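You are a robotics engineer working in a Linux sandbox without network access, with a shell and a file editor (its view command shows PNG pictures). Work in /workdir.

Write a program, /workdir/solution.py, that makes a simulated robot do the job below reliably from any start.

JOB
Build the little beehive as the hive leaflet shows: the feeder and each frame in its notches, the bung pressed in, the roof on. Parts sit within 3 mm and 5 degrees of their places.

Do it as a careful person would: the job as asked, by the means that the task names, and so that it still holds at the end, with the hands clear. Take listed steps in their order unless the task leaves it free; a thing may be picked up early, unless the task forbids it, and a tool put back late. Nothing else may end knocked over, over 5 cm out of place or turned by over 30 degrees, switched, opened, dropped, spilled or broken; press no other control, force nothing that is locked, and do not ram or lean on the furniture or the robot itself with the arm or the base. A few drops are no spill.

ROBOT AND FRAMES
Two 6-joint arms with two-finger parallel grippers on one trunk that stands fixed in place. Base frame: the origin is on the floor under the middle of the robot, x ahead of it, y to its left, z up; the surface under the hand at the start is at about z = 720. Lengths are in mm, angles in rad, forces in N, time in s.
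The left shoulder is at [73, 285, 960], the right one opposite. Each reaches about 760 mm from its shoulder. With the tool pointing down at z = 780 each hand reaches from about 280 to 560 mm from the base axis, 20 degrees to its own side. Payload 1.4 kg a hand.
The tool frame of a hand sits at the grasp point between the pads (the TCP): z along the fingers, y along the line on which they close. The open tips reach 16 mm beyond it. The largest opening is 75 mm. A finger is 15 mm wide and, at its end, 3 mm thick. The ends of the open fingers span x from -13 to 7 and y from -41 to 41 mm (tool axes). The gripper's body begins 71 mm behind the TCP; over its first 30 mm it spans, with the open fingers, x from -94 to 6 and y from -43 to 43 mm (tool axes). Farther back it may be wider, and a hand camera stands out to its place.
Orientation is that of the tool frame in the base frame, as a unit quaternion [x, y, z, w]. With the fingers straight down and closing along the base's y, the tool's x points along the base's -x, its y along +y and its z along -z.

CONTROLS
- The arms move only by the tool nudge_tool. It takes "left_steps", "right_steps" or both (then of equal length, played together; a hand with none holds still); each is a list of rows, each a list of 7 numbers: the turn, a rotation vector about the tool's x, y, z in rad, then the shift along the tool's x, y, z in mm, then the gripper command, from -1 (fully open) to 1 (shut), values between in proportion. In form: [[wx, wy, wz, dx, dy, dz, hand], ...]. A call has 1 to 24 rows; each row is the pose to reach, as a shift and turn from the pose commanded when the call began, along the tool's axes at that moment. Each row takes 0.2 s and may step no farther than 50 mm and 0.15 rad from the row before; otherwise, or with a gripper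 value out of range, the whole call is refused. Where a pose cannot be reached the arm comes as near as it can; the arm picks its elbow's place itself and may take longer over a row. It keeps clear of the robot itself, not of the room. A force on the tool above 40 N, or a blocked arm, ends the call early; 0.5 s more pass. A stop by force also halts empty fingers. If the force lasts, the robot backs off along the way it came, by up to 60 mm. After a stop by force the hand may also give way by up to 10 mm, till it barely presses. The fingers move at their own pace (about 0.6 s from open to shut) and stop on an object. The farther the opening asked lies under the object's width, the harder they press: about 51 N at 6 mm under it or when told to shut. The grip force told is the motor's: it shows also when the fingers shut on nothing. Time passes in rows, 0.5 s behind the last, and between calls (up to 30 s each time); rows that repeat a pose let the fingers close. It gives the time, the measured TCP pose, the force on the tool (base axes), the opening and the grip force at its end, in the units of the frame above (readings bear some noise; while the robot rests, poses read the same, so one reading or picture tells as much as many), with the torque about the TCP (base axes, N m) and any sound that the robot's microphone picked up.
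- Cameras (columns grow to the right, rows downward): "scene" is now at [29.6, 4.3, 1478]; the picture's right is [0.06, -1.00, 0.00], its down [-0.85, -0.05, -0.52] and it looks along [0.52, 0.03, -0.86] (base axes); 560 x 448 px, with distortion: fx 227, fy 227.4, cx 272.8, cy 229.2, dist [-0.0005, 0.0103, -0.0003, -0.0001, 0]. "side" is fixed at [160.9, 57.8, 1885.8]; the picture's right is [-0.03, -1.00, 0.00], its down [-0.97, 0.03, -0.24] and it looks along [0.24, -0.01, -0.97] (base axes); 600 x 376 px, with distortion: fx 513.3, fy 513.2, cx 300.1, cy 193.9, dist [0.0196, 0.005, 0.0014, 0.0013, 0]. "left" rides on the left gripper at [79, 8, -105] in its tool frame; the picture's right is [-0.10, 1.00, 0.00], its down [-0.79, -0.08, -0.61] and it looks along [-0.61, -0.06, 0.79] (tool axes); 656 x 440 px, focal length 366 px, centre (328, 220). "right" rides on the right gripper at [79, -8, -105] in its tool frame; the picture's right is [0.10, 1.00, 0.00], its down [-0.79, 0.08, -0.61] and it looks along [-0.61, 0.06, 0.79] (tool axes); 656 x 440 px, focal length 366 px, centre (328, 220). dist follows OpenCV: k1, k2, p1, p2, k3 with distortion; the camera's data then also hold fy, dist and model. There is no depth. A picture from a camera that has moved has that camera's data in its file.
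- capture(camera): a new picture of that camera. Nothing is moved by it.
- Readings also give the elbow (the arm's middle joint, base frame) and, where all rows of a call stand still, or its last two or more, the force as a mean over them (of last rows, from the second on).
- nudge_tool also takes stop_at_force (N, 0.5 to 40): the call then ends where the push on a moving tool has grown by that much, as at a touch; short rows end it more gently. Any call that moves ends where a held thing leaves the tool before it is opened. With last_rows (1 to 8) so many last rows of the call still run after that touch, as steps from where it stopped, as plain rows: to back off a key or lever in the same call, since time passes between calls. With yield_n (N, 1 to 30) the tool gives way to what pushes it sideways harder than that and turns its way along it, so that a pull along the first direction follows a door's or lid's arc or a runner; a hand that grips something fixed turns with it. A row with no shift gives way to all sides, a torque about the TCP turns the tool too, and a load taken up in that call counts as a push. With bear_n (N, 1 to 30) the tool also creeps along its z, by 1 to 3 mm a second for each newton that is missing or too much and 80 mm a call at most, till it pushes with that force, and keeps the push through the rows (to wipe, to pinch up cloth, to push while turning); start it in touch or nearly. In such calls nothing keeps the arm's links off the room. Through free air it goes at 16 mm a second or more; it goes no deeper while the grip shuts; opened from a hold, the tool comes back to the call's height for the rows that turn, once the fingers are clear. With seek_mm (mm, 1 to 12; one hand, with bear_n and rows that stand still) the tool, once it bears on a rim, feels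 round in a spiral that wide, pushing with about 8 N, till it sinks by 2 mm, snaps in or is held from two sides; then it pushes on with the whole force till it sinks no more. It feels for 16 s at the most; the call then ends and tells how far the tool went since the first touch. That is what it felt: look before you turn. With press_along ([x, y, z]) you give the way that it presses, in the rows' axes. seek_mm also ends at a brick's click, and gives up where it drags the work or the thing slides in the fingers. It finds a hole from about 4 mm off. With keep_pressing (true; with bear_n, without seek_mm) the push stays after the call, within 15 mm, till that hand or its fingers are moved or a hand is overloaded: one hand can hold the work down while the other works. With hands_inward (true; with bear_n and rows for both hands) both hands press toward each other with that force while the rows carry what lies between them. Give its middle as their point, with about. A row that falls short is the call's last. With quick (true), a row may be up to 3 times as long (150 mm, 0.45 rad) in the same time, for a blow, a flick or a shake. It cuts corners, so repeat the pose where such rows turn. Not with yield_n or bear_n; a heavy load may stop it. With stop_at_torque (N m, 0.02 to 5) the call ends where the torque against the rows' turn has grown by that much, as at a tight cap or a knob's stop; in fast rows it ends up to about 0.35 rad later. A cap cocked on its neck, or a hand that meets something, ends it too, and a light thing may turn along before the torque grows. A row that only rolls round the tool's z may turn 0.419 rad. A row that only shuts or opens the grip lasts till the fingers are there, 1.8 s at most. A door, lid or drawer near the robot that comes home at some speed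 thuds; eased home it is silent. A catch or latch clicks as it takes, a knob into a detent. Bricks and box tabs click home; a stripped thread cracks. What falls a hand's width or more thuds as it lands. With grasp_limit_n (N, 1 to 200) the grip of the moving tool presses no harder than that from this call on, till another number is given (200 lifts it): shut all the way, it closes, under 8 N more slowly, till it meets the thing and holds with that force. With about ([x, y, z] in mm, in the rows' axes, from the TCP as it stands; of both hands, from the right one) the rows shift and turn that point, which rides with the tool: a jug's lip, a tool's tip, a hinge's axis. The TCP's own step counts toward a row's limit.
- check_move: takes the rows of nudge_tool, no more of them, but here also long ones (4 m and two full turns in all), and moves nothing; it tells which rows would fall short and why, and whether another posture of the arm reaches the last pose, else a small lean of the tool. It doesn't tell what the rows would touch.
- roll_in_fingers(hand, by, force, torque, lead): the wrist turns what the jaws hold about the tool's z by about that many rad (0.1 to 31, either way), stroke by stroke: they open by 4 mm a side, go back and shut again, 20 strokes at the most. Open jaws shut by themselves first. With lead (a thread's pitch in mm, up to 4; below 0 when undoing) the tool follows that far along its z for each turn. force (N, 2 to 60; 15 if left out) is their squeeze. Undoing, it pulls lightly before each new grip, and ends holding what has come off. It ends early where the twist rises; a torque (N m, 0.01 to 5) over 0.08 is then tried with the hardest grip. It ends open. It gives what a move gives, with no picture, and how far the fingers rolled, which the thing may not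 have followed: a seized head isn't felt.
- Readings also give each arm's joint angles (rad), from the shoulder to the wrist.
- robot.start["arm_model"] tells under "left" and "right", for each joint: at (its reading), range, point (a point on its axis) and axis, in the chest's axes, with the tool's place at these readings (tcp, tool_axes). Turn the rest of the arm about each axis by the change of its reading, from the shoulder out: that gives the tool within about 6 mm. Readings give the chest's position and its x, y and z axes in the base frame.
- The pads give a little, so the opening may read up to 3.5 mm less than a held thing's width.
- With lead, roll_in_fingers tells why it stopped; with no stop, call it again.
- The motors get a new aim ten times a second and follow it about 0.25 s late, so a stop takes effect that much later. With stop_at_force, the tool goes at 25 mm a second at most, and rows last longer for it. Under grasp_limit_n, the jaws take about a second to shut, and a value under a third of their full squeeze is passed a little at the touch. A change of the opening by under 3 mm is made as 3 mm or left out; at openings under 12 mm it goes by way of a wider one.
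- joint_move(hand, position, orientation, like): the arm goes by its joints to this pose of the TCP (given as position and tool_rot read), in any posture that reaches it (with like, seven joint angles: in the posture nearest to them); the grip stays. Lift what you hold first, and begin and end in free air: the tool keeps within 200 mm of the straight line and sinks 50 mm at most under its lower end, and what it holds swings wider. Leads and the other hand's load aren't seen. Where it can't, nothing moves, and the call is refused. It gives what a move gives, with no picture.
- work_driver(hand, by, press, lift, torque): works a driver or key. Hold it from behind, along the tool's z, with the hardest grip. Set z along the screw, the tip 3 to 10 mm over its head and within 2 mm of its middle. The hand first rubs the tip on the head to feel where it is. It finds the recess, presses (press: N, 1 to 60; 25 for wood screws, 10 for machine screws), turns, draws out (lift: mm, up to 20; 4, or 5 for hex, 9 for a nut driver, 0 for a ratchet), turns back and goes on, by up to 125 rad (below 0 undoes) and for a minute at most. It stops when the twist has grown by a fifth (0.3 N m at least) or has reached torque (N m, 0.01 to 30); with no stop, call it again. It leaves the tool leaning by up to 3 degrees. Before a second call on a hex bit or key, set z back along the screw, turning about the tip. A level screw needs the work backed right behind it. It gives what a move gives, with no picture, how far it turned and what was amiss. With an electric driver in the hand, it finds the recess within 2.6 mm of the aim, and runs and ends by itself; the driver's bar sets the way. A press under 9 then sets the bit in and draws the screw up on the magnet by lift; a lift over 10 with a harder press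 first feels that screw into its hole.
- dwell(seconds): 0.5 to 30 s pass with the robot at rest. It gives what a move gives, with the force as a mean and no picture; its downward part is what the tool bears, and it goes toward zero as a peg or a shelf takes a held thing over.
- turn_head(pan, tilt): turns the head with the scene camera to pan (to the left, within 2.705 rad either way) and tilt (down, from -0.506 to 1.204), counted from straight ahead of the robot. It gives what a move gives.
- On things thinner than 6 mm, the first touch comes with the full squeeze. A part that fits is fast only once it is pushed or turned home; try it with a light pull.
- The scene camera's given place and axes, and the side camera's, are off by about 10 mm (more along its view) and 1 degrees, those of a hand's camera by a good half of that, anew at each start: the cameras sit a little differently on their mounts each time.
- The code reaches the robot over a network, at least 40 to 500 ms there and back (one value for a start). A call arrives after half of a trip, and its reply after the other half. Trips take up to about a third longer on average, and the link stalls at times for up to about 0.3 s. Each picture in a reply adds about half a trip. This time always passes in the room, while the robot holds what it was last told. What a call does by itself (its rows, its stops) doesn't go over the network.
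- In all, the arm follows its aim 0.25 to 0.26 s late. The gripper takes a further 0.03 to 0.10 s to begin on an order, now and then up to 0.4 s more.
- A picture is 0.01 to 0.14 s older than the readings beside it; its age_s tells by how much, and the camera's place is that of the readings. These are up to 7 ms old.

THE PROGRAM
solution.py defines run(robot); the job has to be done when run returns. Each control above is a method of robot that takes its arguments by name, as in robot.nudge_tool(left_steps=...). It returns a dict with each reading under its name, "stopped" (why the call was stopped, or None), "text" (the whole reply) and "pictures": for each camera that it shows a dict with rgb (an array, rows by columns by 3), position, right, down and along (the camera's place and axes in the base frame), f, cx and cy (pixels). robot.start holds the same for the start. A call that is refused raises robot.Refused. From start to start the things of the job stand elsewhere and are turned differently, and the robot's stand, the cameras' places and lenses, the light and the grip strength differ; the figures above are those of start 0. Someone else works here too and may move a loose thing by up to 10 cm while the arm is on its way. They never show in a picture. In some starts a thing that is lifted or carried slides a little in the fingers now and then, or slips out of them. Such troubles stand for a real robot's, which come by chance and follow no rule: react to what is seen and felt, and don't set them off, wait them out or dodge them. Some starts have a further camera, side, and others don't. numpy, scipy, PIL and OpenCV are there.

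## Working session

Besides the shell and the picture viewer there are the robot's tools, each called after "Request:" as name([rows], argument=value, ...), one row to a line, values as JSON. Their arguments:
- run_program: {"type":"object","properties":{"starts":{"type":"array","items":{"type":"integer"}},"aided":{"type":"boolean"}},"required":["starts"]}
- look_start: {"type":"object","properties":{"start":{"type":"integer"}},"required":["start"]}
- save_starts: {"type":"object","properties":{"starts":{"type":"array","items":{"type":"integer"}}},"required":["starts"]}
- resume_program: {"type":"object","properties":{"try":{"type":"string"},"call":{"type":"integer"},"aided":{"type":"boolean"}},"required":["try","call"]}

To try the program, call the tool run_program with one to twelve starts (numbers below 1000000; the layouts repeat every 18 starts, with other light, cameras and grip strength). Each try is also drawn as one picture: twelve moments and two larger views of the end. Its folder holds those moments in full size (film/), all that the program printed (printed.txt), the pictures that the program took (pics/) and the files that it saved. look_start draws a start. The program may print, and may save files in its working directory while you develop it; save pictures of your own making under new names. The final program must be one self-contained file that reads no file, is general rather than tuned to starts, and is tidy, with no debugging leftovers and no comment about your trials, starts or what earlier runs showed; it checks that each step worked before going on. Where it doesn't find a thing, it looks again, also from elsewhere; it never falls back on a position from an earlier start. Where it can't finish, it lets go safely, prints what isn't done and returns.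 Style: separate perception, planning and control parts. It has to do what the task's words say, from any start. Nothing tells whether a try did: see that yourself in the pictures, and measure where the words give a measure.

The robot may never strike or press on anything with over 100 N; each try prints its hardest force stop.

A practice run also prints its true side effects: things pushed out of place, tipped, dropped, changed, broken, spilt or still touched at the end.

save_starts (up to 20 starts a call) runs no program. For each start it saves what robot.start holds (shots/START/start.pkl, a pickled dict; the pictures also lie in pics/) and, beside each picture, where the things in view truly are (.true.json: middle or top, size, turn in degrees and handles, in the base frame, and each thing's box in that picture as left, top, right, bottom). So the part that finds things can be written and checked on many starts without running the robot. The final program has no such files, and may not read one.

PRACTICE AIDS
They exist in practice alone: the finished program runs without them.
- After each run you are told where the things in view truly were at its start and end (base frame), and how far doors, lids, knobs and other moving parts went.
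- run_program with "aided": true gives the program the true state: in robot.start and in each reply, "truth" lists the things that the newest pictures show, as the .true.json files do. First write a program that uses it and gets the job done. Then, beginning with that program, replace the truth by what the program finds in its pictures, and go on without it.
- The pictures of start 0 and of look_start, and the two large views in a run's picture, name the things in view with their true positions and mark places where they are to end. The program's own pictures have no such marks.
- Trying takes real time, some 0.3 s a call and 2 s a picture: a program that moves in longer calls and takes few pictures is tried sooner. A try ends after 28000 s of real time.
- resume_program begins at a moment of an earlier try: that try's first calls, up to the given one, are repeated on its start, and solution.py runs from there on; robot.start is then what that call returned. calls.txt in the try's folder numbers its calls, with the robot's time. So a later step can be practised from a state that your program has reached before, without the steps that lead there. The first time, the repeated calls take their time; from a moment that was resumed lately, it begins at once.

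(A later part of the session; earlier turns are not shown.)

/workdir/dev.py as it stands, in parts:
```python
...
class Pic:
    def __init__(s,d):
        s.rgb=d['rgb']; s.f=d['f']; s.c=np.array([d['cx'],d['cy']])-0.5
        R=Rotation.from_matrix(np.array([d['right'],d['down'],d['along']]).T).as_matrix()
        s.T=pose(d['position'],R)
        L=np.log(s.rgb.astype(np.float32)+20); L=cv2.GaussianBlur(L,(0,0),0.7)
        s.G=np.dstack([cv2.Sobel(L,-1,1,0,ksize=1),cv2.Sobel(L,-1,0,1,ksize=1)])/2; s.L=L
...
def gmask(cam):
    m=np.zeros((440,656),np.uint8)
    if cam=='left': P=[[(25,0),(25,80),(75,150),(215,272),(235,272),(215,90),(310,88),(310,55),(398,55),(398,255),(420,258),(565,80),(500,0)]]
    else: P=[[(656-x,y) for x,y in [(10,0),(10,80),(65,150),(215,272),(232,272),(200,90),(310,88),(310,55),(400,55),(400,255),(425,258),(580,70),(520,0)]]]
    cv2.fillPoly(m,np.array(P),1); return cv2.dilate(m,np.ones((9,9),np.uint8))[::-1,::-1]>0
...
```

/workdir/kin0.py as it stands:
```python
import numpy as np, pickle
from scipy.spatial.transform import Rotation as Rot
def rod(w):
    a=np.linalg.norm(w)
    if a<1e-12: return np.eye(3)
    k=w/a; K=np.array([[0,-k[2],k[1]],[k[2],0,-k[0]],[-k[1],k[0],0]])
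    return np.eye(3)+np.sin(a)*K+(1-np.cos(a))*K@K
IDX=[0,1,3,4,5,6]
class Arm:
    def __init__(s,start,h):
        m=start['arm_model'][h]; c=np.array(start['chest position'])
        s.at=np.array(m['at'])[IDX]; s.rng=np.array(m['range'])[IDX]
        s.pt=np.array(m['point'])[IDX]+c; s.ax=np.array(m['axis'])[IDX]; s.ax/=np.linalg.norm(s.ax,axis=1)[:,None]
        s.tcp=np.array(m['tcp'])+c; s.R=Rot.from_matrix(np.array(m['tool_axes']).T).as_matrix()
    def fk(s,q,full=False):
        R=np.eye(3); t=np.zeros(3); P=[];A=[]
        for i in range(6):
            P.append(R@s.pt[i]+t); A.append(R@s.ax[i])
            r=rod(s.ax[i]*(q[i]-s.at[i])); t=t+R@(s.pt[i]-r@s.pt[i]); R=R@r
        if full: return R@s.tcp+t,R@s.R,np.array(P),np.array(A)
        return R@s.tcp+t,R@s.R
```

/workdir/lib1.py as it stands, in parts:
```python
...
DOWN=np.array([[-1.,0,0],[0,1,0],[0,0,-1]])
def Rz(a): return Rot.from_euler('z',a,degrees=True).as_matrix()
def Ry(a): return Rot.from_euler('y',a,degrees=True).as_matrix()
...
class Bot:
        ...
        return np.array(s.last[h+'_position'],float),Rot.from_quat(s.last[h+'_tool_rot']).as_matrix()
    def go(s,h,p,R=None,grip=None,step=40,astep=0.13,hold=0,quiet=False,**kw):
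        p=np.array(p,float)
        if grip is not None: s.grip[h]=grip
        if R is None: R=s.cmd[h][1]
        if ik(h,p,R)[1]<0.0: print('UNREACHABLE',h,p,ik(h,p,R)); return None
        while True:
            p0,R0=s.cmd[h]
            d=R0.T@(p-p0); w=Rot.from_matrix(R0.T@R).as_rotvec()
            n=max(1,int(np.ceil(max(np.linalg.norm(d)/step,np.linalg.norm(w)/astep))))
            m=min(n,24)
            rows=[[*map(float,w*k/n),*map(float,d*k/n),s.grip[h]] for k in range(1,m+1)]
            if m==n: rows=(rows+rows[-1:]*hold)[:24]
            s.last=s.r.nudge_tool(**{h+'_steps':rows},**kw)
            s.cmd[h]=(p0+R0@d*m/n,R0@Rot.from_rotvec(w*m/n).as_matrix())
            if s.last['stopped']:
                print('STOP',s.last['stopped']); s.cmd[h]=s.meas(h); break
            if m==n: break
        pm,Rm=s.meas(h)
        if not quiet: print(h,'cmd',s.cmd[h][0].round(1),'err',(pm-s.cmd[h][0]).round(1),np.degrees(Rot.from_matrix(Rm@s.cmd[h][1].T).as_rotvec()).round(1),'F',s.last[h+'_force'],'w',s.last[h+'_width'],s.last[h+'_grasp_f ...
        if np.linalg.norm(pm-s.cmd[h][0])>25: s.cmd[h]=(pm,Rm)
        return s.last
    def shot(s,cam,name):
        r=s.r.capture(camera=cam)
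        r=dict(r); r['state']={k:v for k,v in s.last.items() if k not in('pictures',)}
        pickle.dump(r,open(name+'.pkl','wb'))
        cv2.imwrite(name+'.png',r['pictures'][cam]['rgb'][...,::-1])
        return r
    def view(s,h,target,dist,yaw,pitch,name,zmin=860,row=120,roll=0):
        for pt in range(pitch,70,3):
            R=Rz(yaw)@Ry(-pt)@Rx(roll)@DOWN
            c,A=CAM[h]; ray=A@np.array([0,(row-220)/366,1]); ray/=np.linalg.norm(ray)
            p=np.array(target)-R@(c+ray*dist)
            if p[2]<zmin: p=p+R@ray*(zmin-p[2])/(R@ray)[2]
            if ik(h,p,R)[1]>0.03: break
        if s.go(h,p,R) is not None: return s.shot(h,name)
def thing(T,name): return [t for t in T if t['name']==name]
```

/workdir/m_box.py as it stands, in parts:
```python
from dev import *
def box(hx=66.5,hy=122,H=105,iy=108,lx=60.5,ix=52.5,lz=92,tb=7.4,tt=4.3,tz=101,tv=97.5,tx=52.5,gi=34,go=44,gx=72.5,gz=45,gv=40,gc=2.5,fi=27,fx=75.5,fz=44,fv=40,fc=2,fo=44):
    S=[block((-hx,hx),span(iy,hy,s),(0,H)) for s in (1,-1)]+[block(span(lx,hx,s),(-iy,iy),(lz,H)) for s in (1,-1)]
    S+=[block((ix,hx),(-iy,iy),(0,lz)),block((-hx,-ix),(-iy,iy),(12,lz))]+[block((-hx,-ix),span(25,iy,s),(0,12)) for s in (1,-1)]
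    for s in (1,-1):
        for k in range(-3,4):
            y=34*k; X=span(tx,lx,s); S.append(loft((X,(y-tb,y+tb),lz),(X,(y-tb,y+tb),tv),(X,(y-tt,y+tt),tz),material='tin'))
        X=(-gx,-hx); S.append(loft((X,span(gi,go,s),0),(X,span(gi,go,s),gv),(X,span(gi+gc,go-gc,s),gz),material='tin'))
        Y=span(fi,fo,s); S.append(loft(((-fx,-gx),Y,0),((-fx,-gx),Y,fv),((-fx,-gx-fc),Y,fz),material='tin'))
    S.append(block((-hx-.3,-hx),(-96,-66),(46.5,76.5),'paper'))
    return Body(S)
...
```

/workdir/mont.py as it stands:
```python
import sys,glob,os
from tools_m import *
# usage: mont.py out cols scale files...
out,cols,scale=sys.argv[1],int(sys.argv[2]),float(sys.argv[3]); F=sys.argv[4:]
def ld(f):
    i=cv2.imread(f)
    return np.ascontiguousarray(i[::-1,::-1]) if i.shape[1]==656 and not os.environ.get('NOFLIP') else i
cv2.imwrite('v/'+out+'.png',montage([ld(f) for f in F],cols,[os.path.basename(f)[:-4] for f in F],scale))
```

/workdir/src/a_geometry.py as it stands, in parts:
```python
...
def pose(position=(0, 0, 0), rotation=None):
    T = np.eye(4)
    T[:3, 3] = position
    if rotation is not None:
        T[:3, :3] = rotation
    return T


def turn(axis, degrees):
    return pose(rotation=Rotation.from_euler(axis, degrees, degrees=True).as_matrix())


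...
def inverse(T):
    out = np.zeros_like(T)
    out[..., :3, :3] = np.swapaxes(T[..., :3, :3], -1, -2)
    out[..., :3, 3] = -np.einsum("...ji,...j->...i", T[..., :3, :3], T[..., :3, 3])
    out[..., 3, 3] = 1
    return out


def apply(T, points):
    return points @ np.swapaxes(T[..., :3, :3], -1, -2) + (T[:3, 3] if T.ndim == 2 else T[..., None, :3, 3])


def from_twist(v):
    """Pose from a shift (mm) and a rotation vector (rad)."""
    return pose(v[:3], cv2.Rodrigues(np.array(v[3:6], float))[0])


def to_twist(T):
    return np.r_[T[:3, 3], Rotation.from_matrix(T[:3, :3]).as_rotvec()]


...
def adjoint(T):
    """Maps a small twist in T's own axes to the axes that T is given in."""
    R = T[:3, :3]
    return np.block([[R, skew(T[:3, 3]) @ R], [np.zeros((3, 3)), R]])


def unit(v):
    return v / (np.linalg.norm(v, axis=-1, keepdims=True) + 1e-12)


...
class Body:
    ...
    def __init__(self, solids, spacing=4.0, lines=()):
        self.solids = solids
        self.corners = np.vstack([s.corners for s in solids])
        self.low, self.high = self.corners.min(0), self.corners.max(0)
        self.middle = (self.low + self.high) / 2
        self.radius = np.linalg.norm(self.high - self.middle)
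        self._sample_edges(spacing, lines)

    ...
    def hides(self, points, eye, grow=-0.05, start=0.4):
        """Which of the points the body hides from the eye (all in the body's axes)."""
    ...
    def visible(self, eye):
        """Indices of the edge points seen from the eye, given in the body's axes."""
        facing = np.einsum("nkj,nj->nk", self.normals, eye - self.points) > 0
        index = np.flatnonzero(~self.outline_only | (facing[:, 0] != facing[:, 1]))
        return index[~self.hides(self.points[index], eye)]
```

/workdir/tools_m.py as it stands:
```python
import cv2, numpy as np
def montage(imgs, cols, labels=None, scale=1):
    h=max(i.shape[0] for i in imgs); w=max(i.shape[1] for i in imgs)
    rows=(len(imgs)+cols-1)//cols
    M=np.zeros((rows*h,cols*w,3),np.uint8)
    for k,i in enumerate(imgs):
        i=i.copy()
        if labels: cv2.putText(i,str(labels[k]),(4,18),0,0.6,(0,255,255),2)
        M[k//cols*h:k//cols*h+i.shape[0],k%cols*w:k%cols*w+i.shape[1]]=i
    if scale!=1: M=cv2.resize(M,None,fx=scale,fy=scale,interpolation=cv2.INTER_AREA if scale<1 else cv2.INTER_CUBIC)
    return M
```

View /workdir/v/a.png

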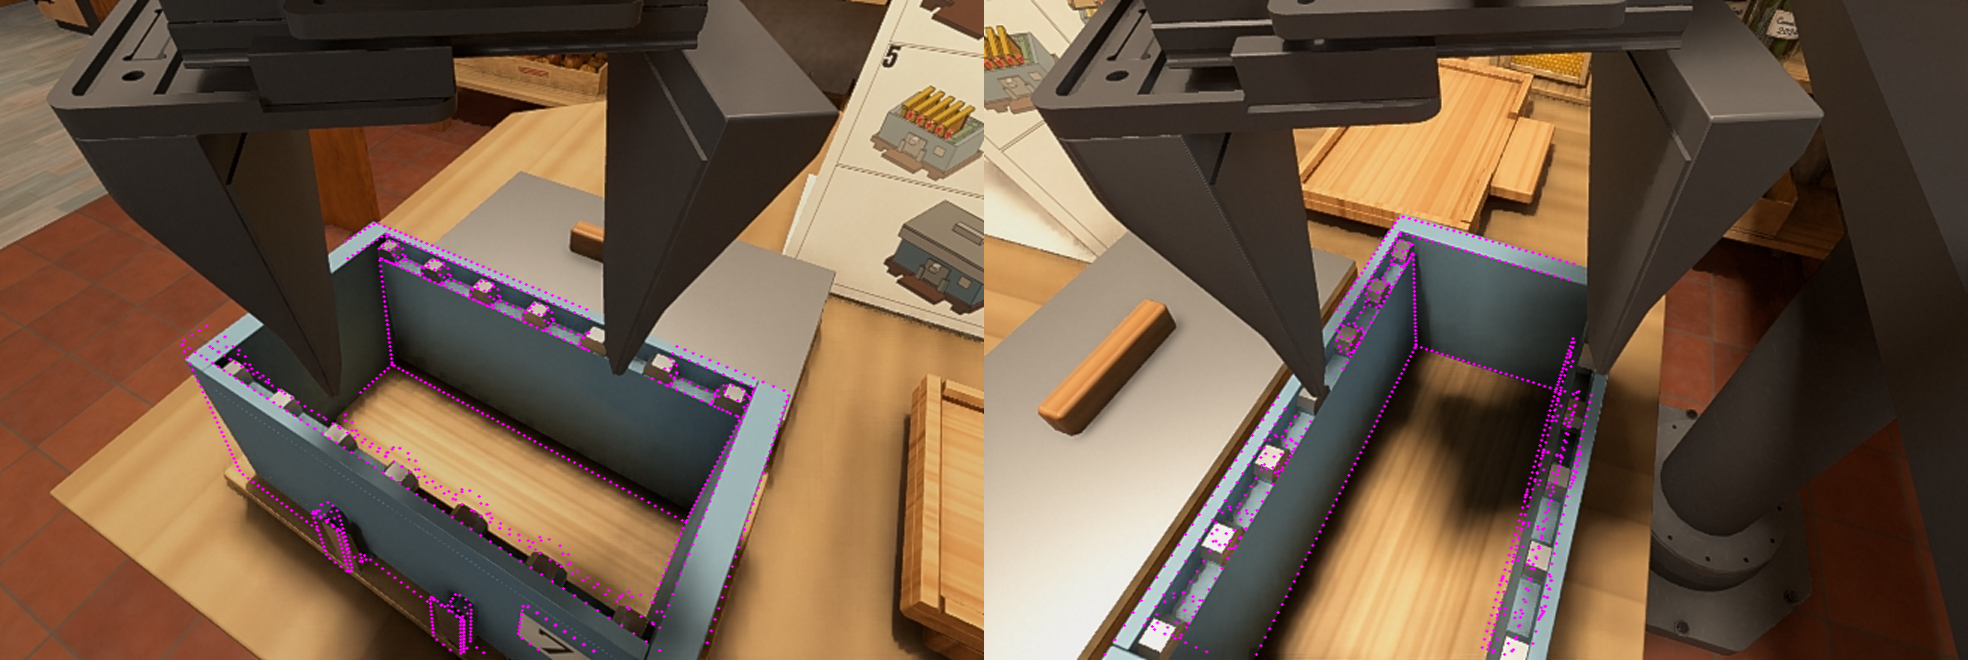

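```bash
cd /workdir; sed -i 's/hold=0,quiet=False/hold=0,quiet=True/' lib1.py; cat lib1.py > solution.py; cat >> solution.py <<'E'
def run(robot):
    b=Bot(robot); T=robot.start['truth']; rng=np.random.default_rng(1)
    c=lambda n,k=0:np.array(thing(T,n)[k]['centre'],float)
    b.go('left',[300,250,980],Ry(-10)@DOWN)
    b.go('right',[300,-330,980],Ry(-10)@DOWN)
    for h in ('left','right'):
        for k,g in enumerate((-1,-0.5,0,0.5,1,-1)):
            b.go(h,b.cmd[h][0],None,g,hold=5); b.shot(h,'grip_%s%d'%(h,k))
    box=c('hive box')
    k=0
    for yaw in list(np.linspace(0,90,6))+list(np.linspace(80,-100,14))+list(np.linspace(-90,0,6)):
        b.view('left',box+rng.normal(size=3)*[20,20,0],rng.uniform(270,360),yaw,int(rng.uniform(-15,30)),'box%02d'%k,zmin=900,roll=rng.uniform(-18,18)); k+=1
    b.go('left',[300,250,980],Ry(-10)@DOWN)
    for k,d in enumerate([(30,0,0),(-30,0,0),(0,30,0),(0,-30,0),(0,0,30),(0,0,-30)]):
        b.go('left',np.array([330,380,920])+d,DOWN); b.go('left',[330,380,920],DOWN); b.shot('left','rep%d'%k)
    # the left camera looks at the right hand
    b.go('left',[330,200,980],Rz(-45)@Ry(-20)@DOWN)
    b.go('left',[350,50,1000],Rz(-90)@Ry(-55)@DOWN)
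    for k,(yaw,g) in enumerate([(0,-1),(0,1),(45,-1),(90,-1),(90,1),(-45,-1),(-90,-1),(-90,1)]):
        R=Rz(yaw)@Ry(-10)@DOWN
        b.go('right',np.array([330,-230,1040])+R@[44,0,150]+[0,0,0],R,g,hold=4); b.shot('left','hand%d'%k)
    b.go('right',[300,-330,980],Ry(-10)@DOWN,-1)
    b.go('left',[330,200,980],Rz(-45)@Ry(-20)@DOWN)
    b.go('left',[300,350,980],Ry(-10)@DOWN)
    fl=c('hive floor'); fr=c('comb frame',2); k=0
    for yaw in list(np.linspace(0,100,6))+list(np.linspace(90,-70,10))+list(np.linspace(-60,0,4)):
        b.view('right',fr+rng.normal(size=3)*[20,20,0],rng.uniform(240,330),yaw,int(rng.uniform(-15,25)),'rack%02d'%k,zmin=910,roll=rng.uniform(-15,15)); k+=1
    for k,yaw in enumerate((0,30,60,90)):
        b.view('right',fl,300,yaw,10,'floor%02d'%k,zmin=900)
E
```

```text
(no output)
```

Request:
run_program(starts=[0], aided=true)

```text
start 0: the program ran to its end; ended at 172 s after 160 calls; force stops 0; side effects: none; picture: runs/007_start0/film.png
truly, at the start (base frame, mm): hive box middle [395.0, 395.0, 782.0], turned -93.0 degrees; entrance slide middle [560.0, -445.0, 731.0], turned -170.0 degrees; comb frame middle [431.0, -137.0, 776.0], turned -92.0 degrees; comb frame middle [430.0, -171.0, 776.0], turned -92.0 degrees; comb frame middle [429.0, -205.0, 776.0], turned -92.0 degrees; comb frame middle [428.0, -239.0, 776.0], turned -92.0 degrees; comb frame middle [427.0, -273.0, 776.0], turned -92.0 degrees; syrup feeder middle [429.0, -413.0, 770.0], turned -54.0 degrees; crown board middle [590.0, -242.0, 743.0], turned -92.0 degrees; hive roof middle [581.0, 384.0, 763.0], turned -93.0 degrees; cork bung middle [319.0, -428.0, 731.0], turned 175.0 degrees; hive floor middle [495.0, 50.0, 739.0], turned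 -90.0 degrees; frame board middle [509.0, -270.0, 767.0], turned -92.0 degrees; bottled plums jar middle [313.0, -670.0, 1003.0], turned -176.0 degrees; bottled plums jar middle [436.0, -670.0, 1003.0], turned 168.0 degrees
truly, at the end (base frame, mm): hive box middle [395.0, 395.0, 782.0], turned -93.0 degrees; entrance slide middle [560.0, -445.0, 731.0], turned -170.0 degrees; comb frame middle [431.0, -137.0, 776.0], turned -92.0 degrees; comb frame middle [430.0, -171.0, 776.0], turned -92.0 degrees; comb frame middle [429.0, -205.0, 776.0], turned -92.0 degrees; comb frame middle [428.0, -239.0, 776.0], turned -92.0 degrees; comb frame middle [427.0, -273.0, 776.0], turned -92.0 degrees; syrup feeder middle [429.0, -413.0, 770.0], turned -54.0 degrees; crown board middle [590.0, -242.0, 743.0], turned -92.0 degrees; hive roof middle [581.0, 384.0, 763.0], turned -93.0 degrees; cork bung middle [319.0, -428.0, 731.0], turned 175.0 degrees; hive floor middle [495.0, 50.0, 739.0], turned -90.0 degrees; frame board middle [509.0, -270.0, 767.0], turned -92.0 degrees; hive leaflet middle [787.0, 70.0, 853.0], turned -90.0 degrees; hive box board middle [491.0, 390.0, 725.0], turned -93.0 degrees
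UNREACHABLE left [-142.47528834 3035.99250809  900.        ] (array([-1.63197335,  1.54506261,  0.24017101,  0.14689859,  1.77581946,
       -0.02238078]), np.float64(-20.02061144476912))
UNREACHABLE left [  657.98467314 -2180.26241004   900.        ] (array([1.32526199, 1.54246162, 0.24017101, 0.1510114 , 1.43907149,
       0.02285329]), np.float64(-18.083508980464135))
UNREACHABLE left [ -2302.77604849 -10832.20234044    900.        ] (array([1.77995396, 1.56445063, 0.24017101, 0.14999617, 1.57521058,
       0.01296854]), np.float64(-106.37829328054387))
```

```bash
cd /workdir; R=$(ls -d runs/*_start0 | tail -1); echo $R; python3 mont.py a 4 0.75 $R/hand?.png $R/grip_left[024].png $R/grip_right4.png
```

```text
runs/007_start0
```

View /workdir/v/a.png

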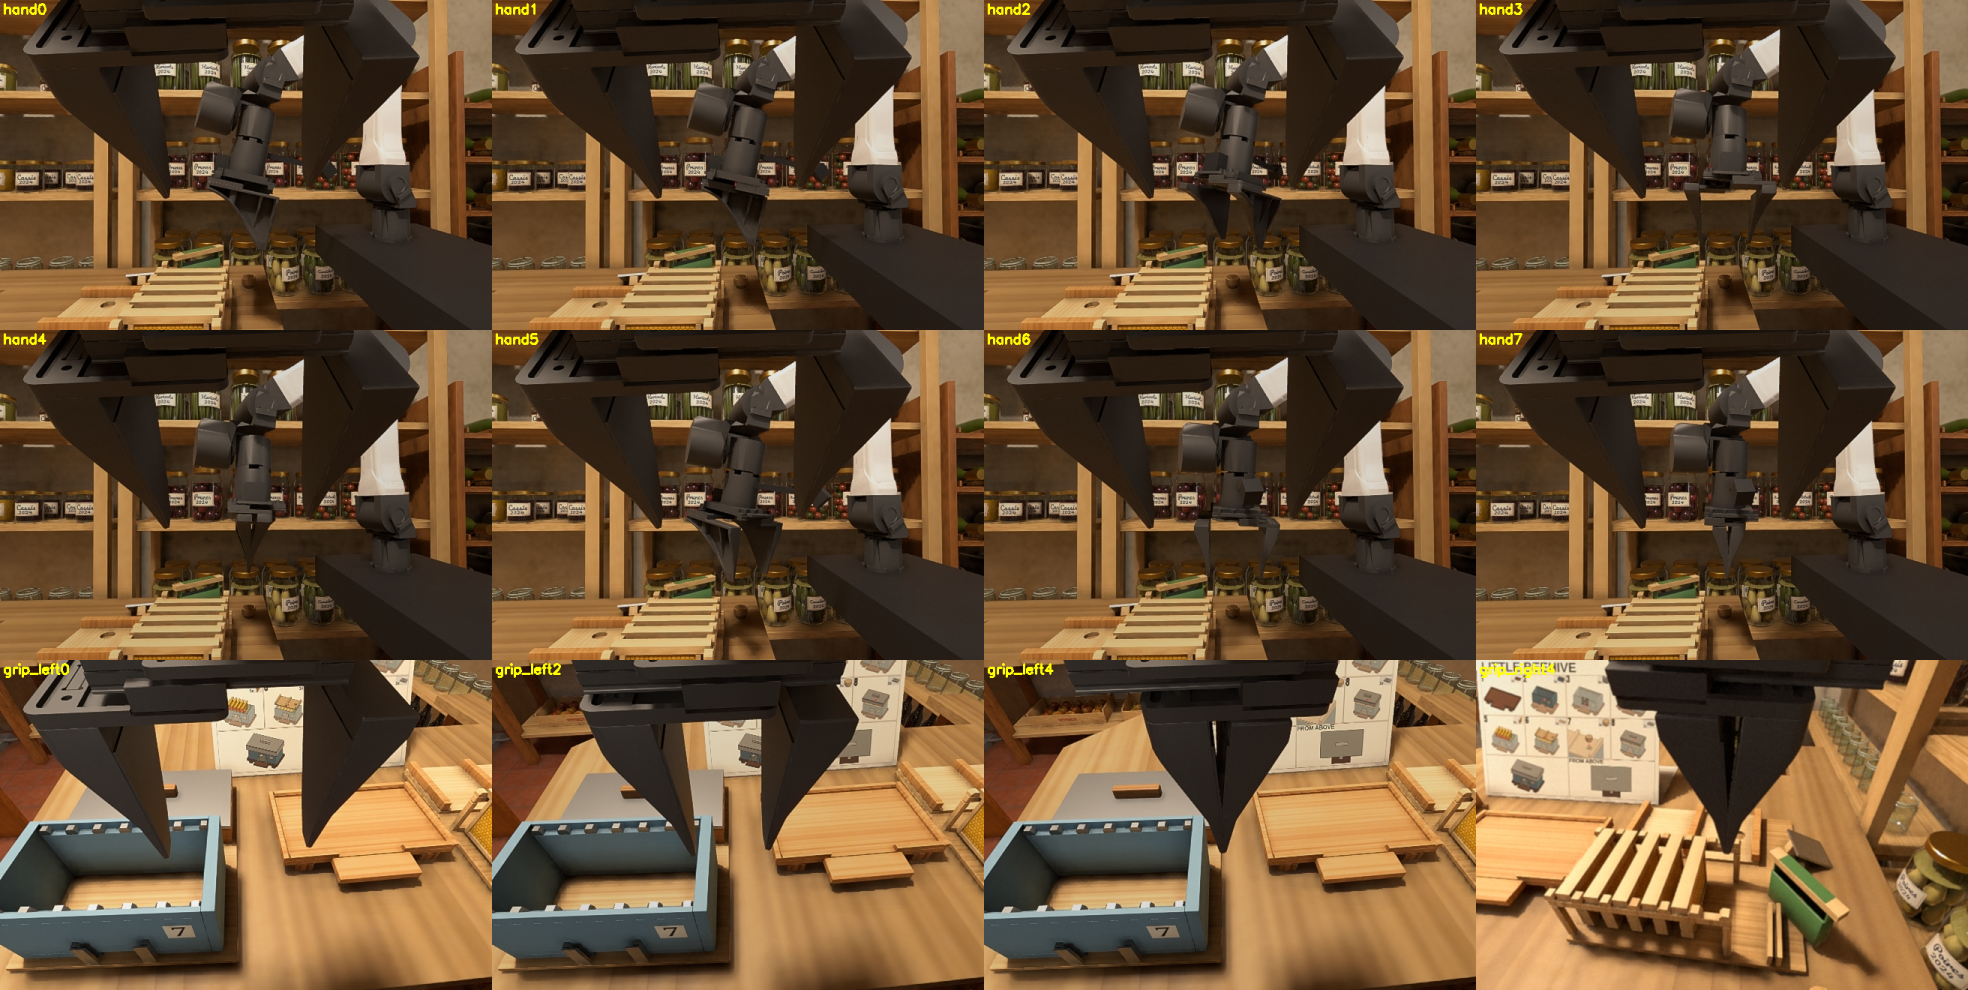

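```bash
cd /workdir; cat > src/d_match.py <<'E'
# ======================================================================================
# Perception I: fitting a body's edges to one picture
# ======================================================================================

BINS = 12


class Picture:
    """A camera picture, its lens, and maps of the nearest edge of each direction."""

    def __init__(self, data):
        rgb = data["rgb"]
        self.f = float(data["f"])
        self.centre = np.array([data["cx"], data["cy"]]) - 0.5
        if "dist" in data:
            lens = np.array([[self.f, 0, self.centre[0]], [0, data["fy"], self.centre[1]], [0, 0, 1]])
            ideal = lens.copy()
            ideal[1, 1] = self.f
            rgb = cv2.undistort(rgb, lens, np.array(data["dist"], float), None, ideal)
        self.rgb = rgb
        self.size = np.array(rgb.shape[1::-1])
        axes = np.array([data["right"], data["down"], data["along"]]).T
        self.told_pose = pose(data["position"], Rotation.from_matrix(axes).as_matrix())
        self.log = cv2.GaussianBlur(np.log(rgb.astype(np.float32) + 25), (0, 0), 0.6)
        self.blocked = np.zeros(rgb.shape[:2], bool)
        self._maps = None

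    def project(self, points):
        return points[..., :2] / np.maximum(points[..., 2:], 1.0) * self.f + self.centre

    def inside(self, pixels, border=3):
        return ((pixels > border) & (pixels < self.size - 1 - border)).all(-1)

    def index(self, pixels):
        column = np.clip(pixels[..., 0] + 0.5, 0, self.size[0] - 1).astype(np.int32)
        return np.clip(pixels[..., 1] + 0.5, 0, self.size[1] - 1).astype(np.int32), column

    def block_out(self, solids, T, margin=3):
        """Marks the outline of solids (T: their pose in the camera) as not to be looked at."""
        mask = np.zeros(self.blocked.shape, np.uint8)
        for solid in solids:
            corners = apply(T, solid.corners)
            if (corners[:, 2] > 5).all():
                cv2.fillConvexPoly(mask, cv2.convexHull(self.project(corners).astype(np.int32)), 1)
        self.blocked |= cv2.dilate(mask, np.ones((2 * margin + 1,) * 2, np.uint8)) > 0

    @property
    def maps(self):
        """Per direction and pixel: the way (x, y) to the nearest edge, and its strength."""
        if self._maps is None:
            y, x = np.mgrid[-5:6, -5:6]
            normals = [(np.cos(a), np.sin(a)) for a in np.arange(BINS) * np.pi / BINS]
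            slopes = []
            for nx, ny in normals:
                across, along = x * nx + y * ny, y * nx - x * ny
                kernel = across * np.exp(-across ** 2 / 1.1 - along ** 2 / 9.0)
                slope = cv2.filter2D(self.log, -1, (kernel / (kernel * across).sum()).astype(np.float32))
                slopes.append(np.sqrt(np.einsum("ijk,ijk->ij", slope, slope)))
            strongest = np.max(slopes, axis=0)
            self.faint = float(np.clip(2.0 * np.percentile(strongest[::4, ::4], 25), 0.02, 0.06))
            grid = np.dstack(np.meshgrid(*map(np.arange, self.size))).astype(np.float32)
            self._maps = np.zeros((BINS, *strongest.shape, 3), np.float32)
            for out, slope, (nx, ny) in zip(self._maps, slopes, normals):
                before, after = (cv2.warpAffine(slope, np.float32([[1, 0, s * nx], [0, 1, s * ny]]), tuple(self.size),
                                                borderMode=cv2.BORDER_REPLICATE) for s in (1, -1))
                edge = (slope > before) & (slope >= after) & (slope > 0.88 * strongest) & (slope > 0.8 * self.faint)
                edge[0, 0] = True
                _, label = cv2.distanceTransformWithLabels((~edge).astype(np.uint8), cv2.DIST_L2, 5,
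                                                           labelType=cv2.DIST_LABEL_PIXEL)
                a, b, c = before[edge], slope[edge], after[edge]
                offset = np.clip(0.5 * (a - c) / np.minimum(a - 2 * b + c, -1e-9), -0.5, 0.5)
                table = np.c_[grid[edge] + offset[:, None] * [nx, ny], b * b / (b * b + self.faint ** 2)]
                out[:] = table.astype(np.float32)[label - 1]
                out[..., :2] -= grid
        return self._maps

    def nearest_edge(self, pixels, bins):
        rows, columns = self.index(pixels)
        found = self.maps[bins, rows, columns]
        return found[..., :2] + np.stack([columns, rows], -1) - pixels, found[..., 2]

    def edge_offsets(self, pixels, normals, sigma):
        """Sub-pixel way along each normal to the edges near by, with a weight and a match score."""
        reach = np.ceil(3 * sigma + 1)
        steps = np.arange(-reach - 0.5, reach + 0.51, 0.5)
        line = pixels[:, None] + steps[:, None] * normals[:, None]
        tangents = normals[:, None, ::-1] * [-1, 1]
        profile = sum(cv2.remap(self.log, (line + k * tangents).astype(np.float32), None, cv2.INTER_LINEAR,
                                borderMode=cv2.BORDER_REPLICATE) for k in range(-2, 3)) / 5
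        slope = np.linalg.norm(profile[:, 2:] - profile[:, :-2], axis=2)
        a, b, c = slope[:, :-2], slope[:, 1:-1], slope[:, 2:]
        way = steps[2:-2] + np.clip(0.25 * (a - c) / np.minimum(a - 2 * b + c, -1e-9), -0.5, 0.5)
        weight = ((b > a) & (b >= c)) * b * b / (b * b + self.faint ** 2) * np.exp(-way ** 2 / (2 * sigma ** 2))
        total = weight.sum(1)
        return (weight * way).sum(1) / (total + 1e-9), total / (total + 0.25), weight.max(1)


def direction_bins(normals):
    return np.round(np.arctan2(normals[..., 1], normals[..., 0]) * BINS / np.pi).astype(int) % BINS


class Outline:
    """The edge points of a body that a picture should show, about evenly spread over it."""

    def __init__(self, picture, body, T, screens=(), spacing=4.0):
        index = body.visible(inverse(T)[:3, 3])
        points = apply(T, body.points[index])
        pixels = picture.project(points)
        step = picture.project(points + body.along[index] @ T[:3, :3].T) - pixels
        length = np.linalg.norm(step, axis=1)
        keep = (points[:, 2] > 20) & picture.inside(pixels) & ~picture.blocked[picture.index(pixels)]
        keep &= (index * 0.618034) % 1 < length * body.spacing / spacing
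        for screen, S in screens:
            back = inverse(S)
            keep[keep] = ~screen.hides(apply(back, points[keep]), back[:3, 3], grow=-0.5, start=2.5)
        self.index = index[keep]
        self.points = body.points[self.index]
        self.pixels = pixels[keep]
        self.normals = unit(step[keep])[:, ::-1] * [-1, 1]
        self.picture = picture

    def __len__(self):
        return len(self.index)

    def jacobian(self, T):
        """Pixels and their motion along the normals per twist of the body in its own axes."""
        p, n = apply(T, self.points), self.normals
        a = np.c_[n, -(n * p[:, :2]).sum(1) / p[:, 2]] * (self.picture.f / p[:, 2:]) @ T[:3, :3]
        return self.picture.project(p), np.c_[a, np.cross(self.points, a)]


class Match:
    """A fitted pose in the camera, what the picture alone tells of it, and how well it fits."""

    def __init__(self, T, information=None, pull=None, score=0.0, count=0, merit=-np.inf):
        self.T, self.information, self.pull = T, information, pull
        self.score, self.count, self.merit = score, count, merit


def scatter_fit(picture, outline, T, covariance, starts):
    """Twists of T that fit best, found by running many starts to their nearest edges at once."""
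    pixels, J = outline.jacobian(T)
    spread = np.sqrt(np.median(np.einsum("ni,ij,nj->n", J, covariance, J)))
    twists = np.random.default_rng(0).normal(size=(starts, 6)) @ np.linalg.cholesky(covariance).T * 1.2
    twists[0] = 0
    prior, bins = np.linalg.inv(covariance), direction_bins(outline.normals)
    pairs = (J[:, :, None] * J[:, None]).reshape(-1, 36)
    widest = np.clip(0.6 * spread, 1.5, 7)
    for step, sigma in enumerate(np.r_[widest, np.geomspace(widest, 1.3, 9), 1.1]):
        poses = np.tile(np.eye(4), (len(twists), 1, 1))
        poses[:, :3, :3], poses[:, :3, 3] = Rotation.from_rotvec(twists[:, 3:]).as_matrix(), twists[:, :3]
        pixels = picture.project(apply(T @ poses, outline.points))
        way, strength = picture.nearest_edge(pixels, bins)
        error = (way * outline.normals).sum(-1)
        weight = strength * np.exp(-(error ** 2 + 0.2 * (way ** 2).sum(-1)) / (2.4 * sigma ** 2))
        weight *= picture.inside(pixels, 0)
        merit = 0.3 * weight.sum(1) - 0.5 * np.einsum("ki,ij,kj->k", twists, prior, twists)
        noise = 8 * sigma
        H = (weight @ pairs).reshape(-1, 6, 6) / noise + prior
        twists = twists + 1.3 * np.linalg.solve(H, ((weight * error) @ J / noise - twists @ prior)[..., None])[..., 0]
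        if step in (4, 7):
            twists = twists[np.argsort(-merit)[:max(8, len(twists) // 2)]]
    best = []
    for twist in twists[np.argsort(-merit)]:
        if len(best) < 3 and all(np.sqrt(np.mean((J @ (twist - other)) ** 2)) > 1.0 for other in best):
            best.append(twist)
    return best


def polish_fit(picture, body, T, expected, covariance, screens):
    """Sub-pixel fit from T on, held near the expected pose by its covariance."""
    prior = np.linalg.inv(covariance)
    for step, sigma in enumerate((2.0, 1.5, 1.2, 1.0, 1.0, 0.8, 0.8)):
        if step in (0, 3):
            outline = Outline(picture, body, T, screens)
            if len(outline) < 8:
                return Match(T)
        pixels, J = outline.jacobian(T)
        error, weight, score = picture.edge_offsets(pixels, outline.normals, sigma)
        hits = np.bincount(body.edge[outline.index], weight)[body.edge[outline.index]]
        weight = weight / (0.5 + 0.12 * hits)
        information, pull = J.T @ (J * weight[:, None]), J.T @ (weight * error)
        off = to_twist(inverse(expected) @ T)
        match = Match(T, information, pull, score.mean(), len(outline),
                      0.3 * (score - 0.3).sum() - 0.5 * off @ prior @ off)
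        T = T @ from_twist(1.2 * np.linalg.solve(information + prior, pull - prior @ off))
    return match


def fit_body(picture, body, T, covariance, screens=(), starts=120):
    """Best fit of the body near the pose T (in the camera), whose twist has this covariance."""
    outline = Outline(picture, body, T, screens)
    if len(outline) > 350:
        outline = Outline(picture, body, T, screens, spacing=4.0 * len(outline) / 300)
    if len(outline) < 8:
        return Match(T)
    fits = [polish_fit(picture, body, T @ from_twist(twist), T, covariance, screens)
            for twist in scatter_fit(picture, outline, T, covariance, starts)]
    return max(fits, key=lambda match: match.merit)
E
sed -i 's/        self.solids = solids$/        self.solids, self.spacing = solids, spacing/' src/a_geometry.py
cat >> dev.py <<'E'
exec(open('/workdir/src/d_match.py').read())
_load=load
def load(f):
    p=_load(f); p.P=Picture(p.d['pictures'][p.cam])
    if p.cam in('left','right'):
        p.mask=gmask(p.cam); p.P.blocked=p.mask
        p.q=np.array(p.d['state'][p.cam+'_joint angles'])[[0,1,3,4,5,6]]
    return p
def camcov(T,mm,deg,omm=1,odeg=.5):
    A=adjoint(inverse(T)); return A@np.diag([mm**2]*3+[np.radians(deg)**2]*3)@A.T+np.diag([omm**2]*3+[np.radians(odeg)**2]*3)
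E
sed -i 's/iy=108,lx=60.5,ix=52.5,lz=92,tb=7.4,tt=4.3,tz=101,tv=97.5,tx=52.5,gi=34,go=44,gx=72.5,gz=45,gv=40,gc=2.5,fi=27,fx=75.5,fz=44,fv=40,fc=2,fo=44/iy=108.3,lx=60.6,ix=52.6,lz=92,tb=7.2,tt=4.3,tz=101.3,tv=97,tx=52.6,gi=34.2,go=43.2,gx=72,gz=44.6,gv=40,gc=1.5,fi=27.2,fx=74.5,fz=44.7,fv=39,fc=1.5,fo=43.2/' m_box.py
cat > m2.py <<'E'
from m_box import *
import time
B=box(); Tw=pose((399.5,395,730))@turn('z',-3); out=[]
for f in sorted(glob.glob('runs/007_start0/box*.pkl'))+sorted(glob.glob('runs/007_start0/rep*.pkl'))+sorted(glob.glob('runs/005_start0/box*.pkl')):
    p=load(f); T0=inverse(p.T)@Tw; t=time.time(); p.P.maps; t1=time.time()
    m=fit_body(p.P,B,T0,camcov(T0,8,2.5),starts=400)
    e=to_twist(inverse(p.T)@Tw@inverse(m.T)); print(p.name,'%.2f'%m.score,m.count,e[:3],np.degrees(e[3:]),p.q,'%.2f %.2f'%(t1-t,time.time()-t1))
    out.append(dict(f=f,T=m.T,score=m.score,q=p.q,told=p.T,info=m.information,state=p.d['state']))
pickle.dump(out,open('v/cal_left.pkl','wb'))
E
python3 m2.py
```

```text
box00 0.88 812 [-6.7   8.04 -9.19] [ 2.65 -1.24 -2.52] [-0.38  0.32  1.36  1.49  1.53 -0.38] 0.39 0.29
box01 0.84 825 [-8.94  3.69 -9.55] [ 3.72  0.08 -1.65] [-0.3  -0.08  2.17  0.75  1.59  0.01] 0.32 0.33
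box02 0.88 864 [-10.31   8.05 -11.71] [ 3.24  0.27 -1.2 ] [-0.39  0.45  1.36  1.45  1.49  0.24] 0.30 0.32
box03 0.89 742 [ -8.33   8.89 -10.26] [2.56 1.66 1.05] [-0.04  0.5   1.38  1.44  1.83  0.94] 0.31 0.33
box04 0.88 753 [-10.09   7.58 -10.61] [1.57 2.37 1.28] [-0.04  0.45  1.46  1.49  1.75  1.25] 0.29 0.28
box06 0.86 695 [-10.65   3.63 -11.38] [1.23 2.17 1.9 ] [-0.06  0.6   1.28  1.43  1.83  1.38] 0.28 0.31
box07 0.88 799 [-11.14   4.63 -11.25] [2.12 2.15 1.38] [-0.1   0.36  1.47  1.39  1.76  1.07] 0.29 0.31
box08 0.89 755 [ -8.54   6.31 -10.  ] [2.63 1.64 0.71] [-0.09  0.34  1.42  1.46  1.77  0.85] 0.31 0.28
box09 0.86 764 [-10.02   0.56  -9.12] [3.27 1.12 0.34] [-0.12 -0.42  2.25  0.95  1.77  0.51] 0.30 0.27
box10 0.85 758 [-13.35   0.91  -8.41] [ 3.43  0.26 -2.08] [-0.47 -0.41  2.27  0.9   1.42 -0.03] 0.29 0.29
box11 0.89 814 [ -6.17   8.55 -10.57] [ 3.06 -0.7  -2.17] [-0.33  0.29  1.39  1.5   1.56 -0.14] 0.28 0.31
box12 0.84 787 [-3.99  5.07 -8.62] [ 3.7  -0.87 -0.99] [-0.02 -0.07  2.17  0.76  1.81 -0.07] 0.30 0.33
box13 0.86 779 [-9.26  2.8  -2.88] [ 0.91 -1.57 -4.24] [-0.65  0.09  1.95  1.05  1.21 -0.97] 0.29 0.31
box14 0.84 888 [-2.98  4.1  -7.36] [ 0.79 -2.04 -3.49] [-0.4   0.39  1.52  1.3   1.49 -0.94] 0.33 0.32
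box15 0.84 881 [-0.53  2.86 -8.61] [ 0.62 -2.37 -3.36] [-0.26  0.51  1.41  1.29  1.59 -1.03] 0.31 0.35
box16 0.88 815 [-2.58 -1.06 -0.61] [-1.64 -1.91 -3.88] [-0.61  0.19  1.65  1.36  1.33 -1.64] 0.30 0.28
box18 0.84 713 [-1.59 -5.75 -0.52] [-2.47 -2.22 -3.37] [-0.35 -0.02  2.06  0.93  1.57 -1.85] 0.30 0.30
box20 0.87 805 [ 1.69 -4.38 -4.1 ] [-2.57 -1.97 -2.9 ] [-0.37  0.58  1.18  1.48  1.52 -1.94] 0.30 0.30
box21 0.89 696 [-0.33 -3.02 -6.03] [-0.9  -2.61 -3.54] [-0.2   0.15  1.78  1.17  1.57 -1.46] 0.30 0.27
box22 0.86 800 [-4.46 -0.4  -1.56] [ 0.05 -2.54 -3.82] [-0.39 -0.17  2.03  0.99  1.46 -1.3 ] 0.29 0.28
box23 0.86 859 [-2.94  3.45 -4.66] [-0.01 -2.18 -3.57] [-0.5   0.48  1.33  1.49  1.37 -1.17] 0.29 0.30
box24 0.86 865 [-5.74  5.31 -4.47] [ 0.97 -2.   -3.65] [-0.59  0.41  1.35  1.48  1.33 -0.93] 0.29 0.30
box25 0.88 775 [ -1.83   8.42 -11.16] [ 2.85 -1.33 -1.79] [-0.18  0.32  1.41  1.49  1.73 -0.18] 0.27 0.27
rep0 0.86 759 [-6.37  8.41 -9.98] [ 3.14 -1.06 -2.1 ] [-0.25  0.23  1.81  1.1   1.57 -0.25] 0.27 0.31
rep1 0.84 763 [ -5.23   7.91 -10.15] [ 2.9  -0.94 -2.32] [-0.26  0.22  1.82  1.09  1.57 -0.25] 0.29 0.34
rep2 0.85 757 [ -5.54   7.97 -10.08] [ 3.01 -0.96 -2.34] [-0.26  0.23  1.8   1.1   1.57 -0.26] 0.29 0.30
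rep3 0.86 757 [ -6.65   8.55 -10.18] [ 3.06 -1.09 -2.11] [-0.25  0.22  1.83  1.1   1.57 -0.25] 0.27 0.31
rep4 0.86 760 [ -6.24   8.21 -10.02] [ 3.05 -1.03 -2.12] [-0.25  0.22  1.81  1.1   1.57 -0.25] 0.27 0.32
rep5 0.86 755 [-5.95  8.32 -9.94] [ 3.01 -1.01 -2.17] [-0.25  0.23  1.82  1.1   1.57 -0.25] 0.30 0.33
box1 0.86 821 [-6.08  7.97 -9.94] [ 2.84 -1.13 -2.12] [-0.28  0.33  1.54  1.28  1.57 -0.28] 0.28 0.30
box2 0.87 778 [-9.77  3.94 -7.62] [ 3.32 -0.79 -2.63] [-0.36 -0.03  2.16  0.69  1.45 -0.34] 0.28 0.32
box3 0.84 624 [-13.26  -0.56  -6.53] [ 3.19 -0.26 -3.04] [-0.45 -0.22  2.54  0.26  1.32 -0.38] 0.26 0.32
box4 0.84 881 [ -8.74   5.21 -10.03] [ 3.57  0.89 -0.7 ] [-0.24  0.11  1.9   0.96  1.63  0.36] 0.27 0.30
box5 0.85 862 [-4.34  2.7  -5.71] [ 1.09 -2.07 -3.79] [-0.37  0.19  1.8   1.04  1.43 -0.98] 0.29 0.31
box6 0.90 739 [-12.54   2.42 -10.54] [2.19 2.7  0.58] [-0.32  0.32  1.63  1.19  1.57  1.07] 0.29 0.31
box7 0.89 656 [ 1.55 -1.2  -5.09] [-0.84 -2.92 -3.51] [-0.23  0.32  1.63  1.19  1.57 -1.45] 0.28 0.29
```

```bash
cd /workdir; cat > m3.py <<'E'
from dev import *
from kin0 import Arm
from scipy.optimize import least_squares
import sys
h=sys.argv[1]
D=[d for d in pickle.load(open(f'v/cal_{h}.pkl','rb')) if d['score']>float(sys.argv[2])]
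st=pickle.load(open('shots/0/start.pkl','rb')); A=Arm(st,h)
Tw=pose((399.5,395,730))@turn('z',-3) if h=='left' else pose((429,-205,817))@turn('z',-2)
for d in D:
    s=d['state']; d['tool']=pose(s[h+'_position'],Rotation.from_quat(s[h+'_tool_rot']).as_matrix())
    d['mount']=inverse(d['tool'])@d['told']
    p,R,P,Ax=A.fk(d['q'],True); d['P']=P; d['Ax']=Ax; d['fk']=pose(p,R)
    coms=[(2,(P[1]+P[2])/2,1.3),(3,(P[2]+P[3])/2,1.0),(4,(P[3]+P[4])/2,.45),(5,P[5],.4),(6,apply(d['fk'],np.array([-35,0,-100.])),.6)]
    d['tau']=np.array([sum(np.cross(c-P[j],[0,0,-9.81*m])@Ax[j]/1000 for k,c,m in coms if k>j) for j in range(6)])
print('mount',to_twist(D[0]['mount']),np.std([to_twist(d['mount']) for d in D],axis=0), 'fk-tool',np.abs([to_twist(inverse(d['fk'])@d['tool']) for d in D]).max(0))
print(D[0]['mount'].round(4).tolist())
def blocks(names):
    size=dict(off=6,mount=6,obj=3,sag=4,gain=6,geo=36,play=4,base=6,sin=12)
    sd=dict(off=[.04]*6,mount=[4]*3+[.008]*3,obj=[.5,.5,.008],sag=[.004,.004,.02,.02],gain=[.02]*6,geo=([1]*3+[.005]*3)*6,play=[.02]*4,base=[3]*3+[.01]*3,sin=[.01]*12)
    S=np.concatenate([sd[n] for n in names])
    def un(x):
        o={};i=0
        for n in names: o[n]=x[i:i+size[n]]*S[i:i+size[n]]; i+=size[n]
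        return o
    def res(x,raw=False):
        o=un(x); R=[]
        for d in D:
            dq=o['off'].copy()
            if 'sag' in o: dq[1:5]+=o['sag']*d['tau'][1:5]
            if 'play' in o: dq[1:5]+=o['play']*np.tanh(d['tau'][1:5]/.05)
            if 'gain' in o: dq+=o['gain']*(d['q']-[0,0,1.57,1,1.57,0])
            if 'sin' in o: dq+=o['sin'][:6]*np.sin(d['q'])+o['sin'][6:]*np.cos(d['q'])
            E=np.eye(4)
            if 'base' in o: E=pose(d['P'][0])@from_twist(o['base'])@pose(-d['P'][0])
            for j in range(6):
                E=E@pose(d['P'][j])@from_twist(np.r_[0,0,0,d['Ax'][j]*dq[j]])@pose(-d['P'][j])
            C=E@d['told']@from_twist(o['mount'])
            W=Tw@from_twist([*o['obj'][:2],0,0,0,o['obj'][2]])
            e=to_twist(inverse(C)@W@inverse(d['T'])); e2=apply(C@d['T'],np.zeros(3))-W[:3,3]
            R.append(np.r_[e2,np.degrees(e[3:])])
        R=np.array(R)
        return R if raw else np.r_[(R/[.5,.5,.5,.15,.15,.15]).ravel(),x]
    r=least_squares(res,np.zeros(len(S))); R=res(r.x,True); print(names,'rms',np.sqrt((R**2).mean(0)))
    for k,v in un(r.x).items(): print('   ',k,np.degrees(v) if k in('off','sag','play','gain','sin') else np.r_[v[:3],np.degrees(v[3:])])
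    return R
for n in (['off','mount','obj'],['off','mount','obj','sag'],['off','mount','obj','sag','play'],['off','mount','obj','sag','gain'],['off','mount','obj','sag','base'],['off','mount','obj','sag','play','gain','base']): R=blocks(n)
print(D[0]['tau'])
E
python3 m3.py left 0.8
```

```text
mount [  79.61    7.59 -105.72   -0.5    -0.55    1.6 ] [0.61 0.42 0.31 0.   0.   0.  ] fk-tool [0.66 0.69 0.61 0.   0.   0.  ]
[[-0.095, -0.7865, -0.6103, 79.6094], [0.9955, -0.0741, -0.0593, 7.5916], [0.0014, -0.6131, 0.79, -105.7238], [0.0, 0.0, 0.0, 1.0]]
['off', 'mount', 'obj'] rms [0.94 1.07 1.1  0.23 0.15 0.15]
    off [ 0.47  0.23  1.14  2.35 -0.35  0.73]
    mount [ -1.94   1.61 -11.66  -0.39  -0.52  -0.21]
    obj [-11.9   -3.8   -0.02]
['off', 'mount', 'obj', 'sag'] rms [0.81 0.94 0.83 0.23 0.19 0.18]
    off [ 0.43  2.82 -1.66  3.1  -0.39  0.55]
    mount [ -2.49   0.33 -10.26  -0.44  -0.41  -0.26]
    obj [-6.45 -1.96 -0.02]
    sag [-0.19  0.16 -0.16 -2.25]
['off', 'mount', 'obj', 'sag', 'play'] rms [0.78 0.96 0.83 0.23 0.19 0.19]
    off [ 0.44  2.28 -1.45  3.16 -0.4   0.51]
    mount [ -2.46   0.17 -10.11  -0.44  -0.41  -0.26]
    obj [-6.37 -1.92 -0.02]
    sag [-0.19  0.18 -0.27 -1.47]
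    play [ 0.57 -0.36  0.05 -0.07]
['off', 'mount', 'obj', 'sag', 'gain'] rms [0.82 0.82 0.74 0.19 0.19 0.17]
    off [ 0.07  1.89 -4.69  3.78 -0.35  0.47]
    mount [-2.73 -1.21 -9.65 -0.47 -0.43 -0.24]
    obj [-4.78 -1.38 -0.02]
    sag [ 0.09  0.55 -1.05  0.36]
    gain [-1.27 -1.48  0.58 -0.28  0.43 -0.11]
['off', 'mount', 'obj', 'sag', 'base'] rms [0.41 0.76 0.46 0.1  0.12 0.12]
    off [-0.12  0.31  0.85  2.9  -0.11  0.48]
    mount [-3.06 -1.84 -8.99 -0.38 -0.35 -0.18]
    obj [-0.46 -0.04 -0.01]
    sag [0.02 0.05 0.79 1.4 ]
    base [16.68  0.68  1.38 -0.18 -0.76  0.01]
['off', 'mount', 'obj', 'sag', 'play', 'gain', 'base'] rms [0.39 0.76 0.42 0.08 0.11 0.11]
    off [-0.24  0.03 -0.46  3.61 -0.1   0.49]
    mount [-3.13 -1.74 -9.25 -0.42 -0.34 -0.15]
    obj [-0.43 -0.03 -0.01]
    sag [0.12 0.16 0.26 0.56]
    play [ 0.01 -0.12  0.03  0.03]
    gain [-0.48 -0.62  0.22 -0.21 -0.41 -0.03]
    base [15.5   0.35 -1.28 -0.19 -0.78  0.01]
[ 0.    7.29  4.8   0.02  0.   -0.  ]
```

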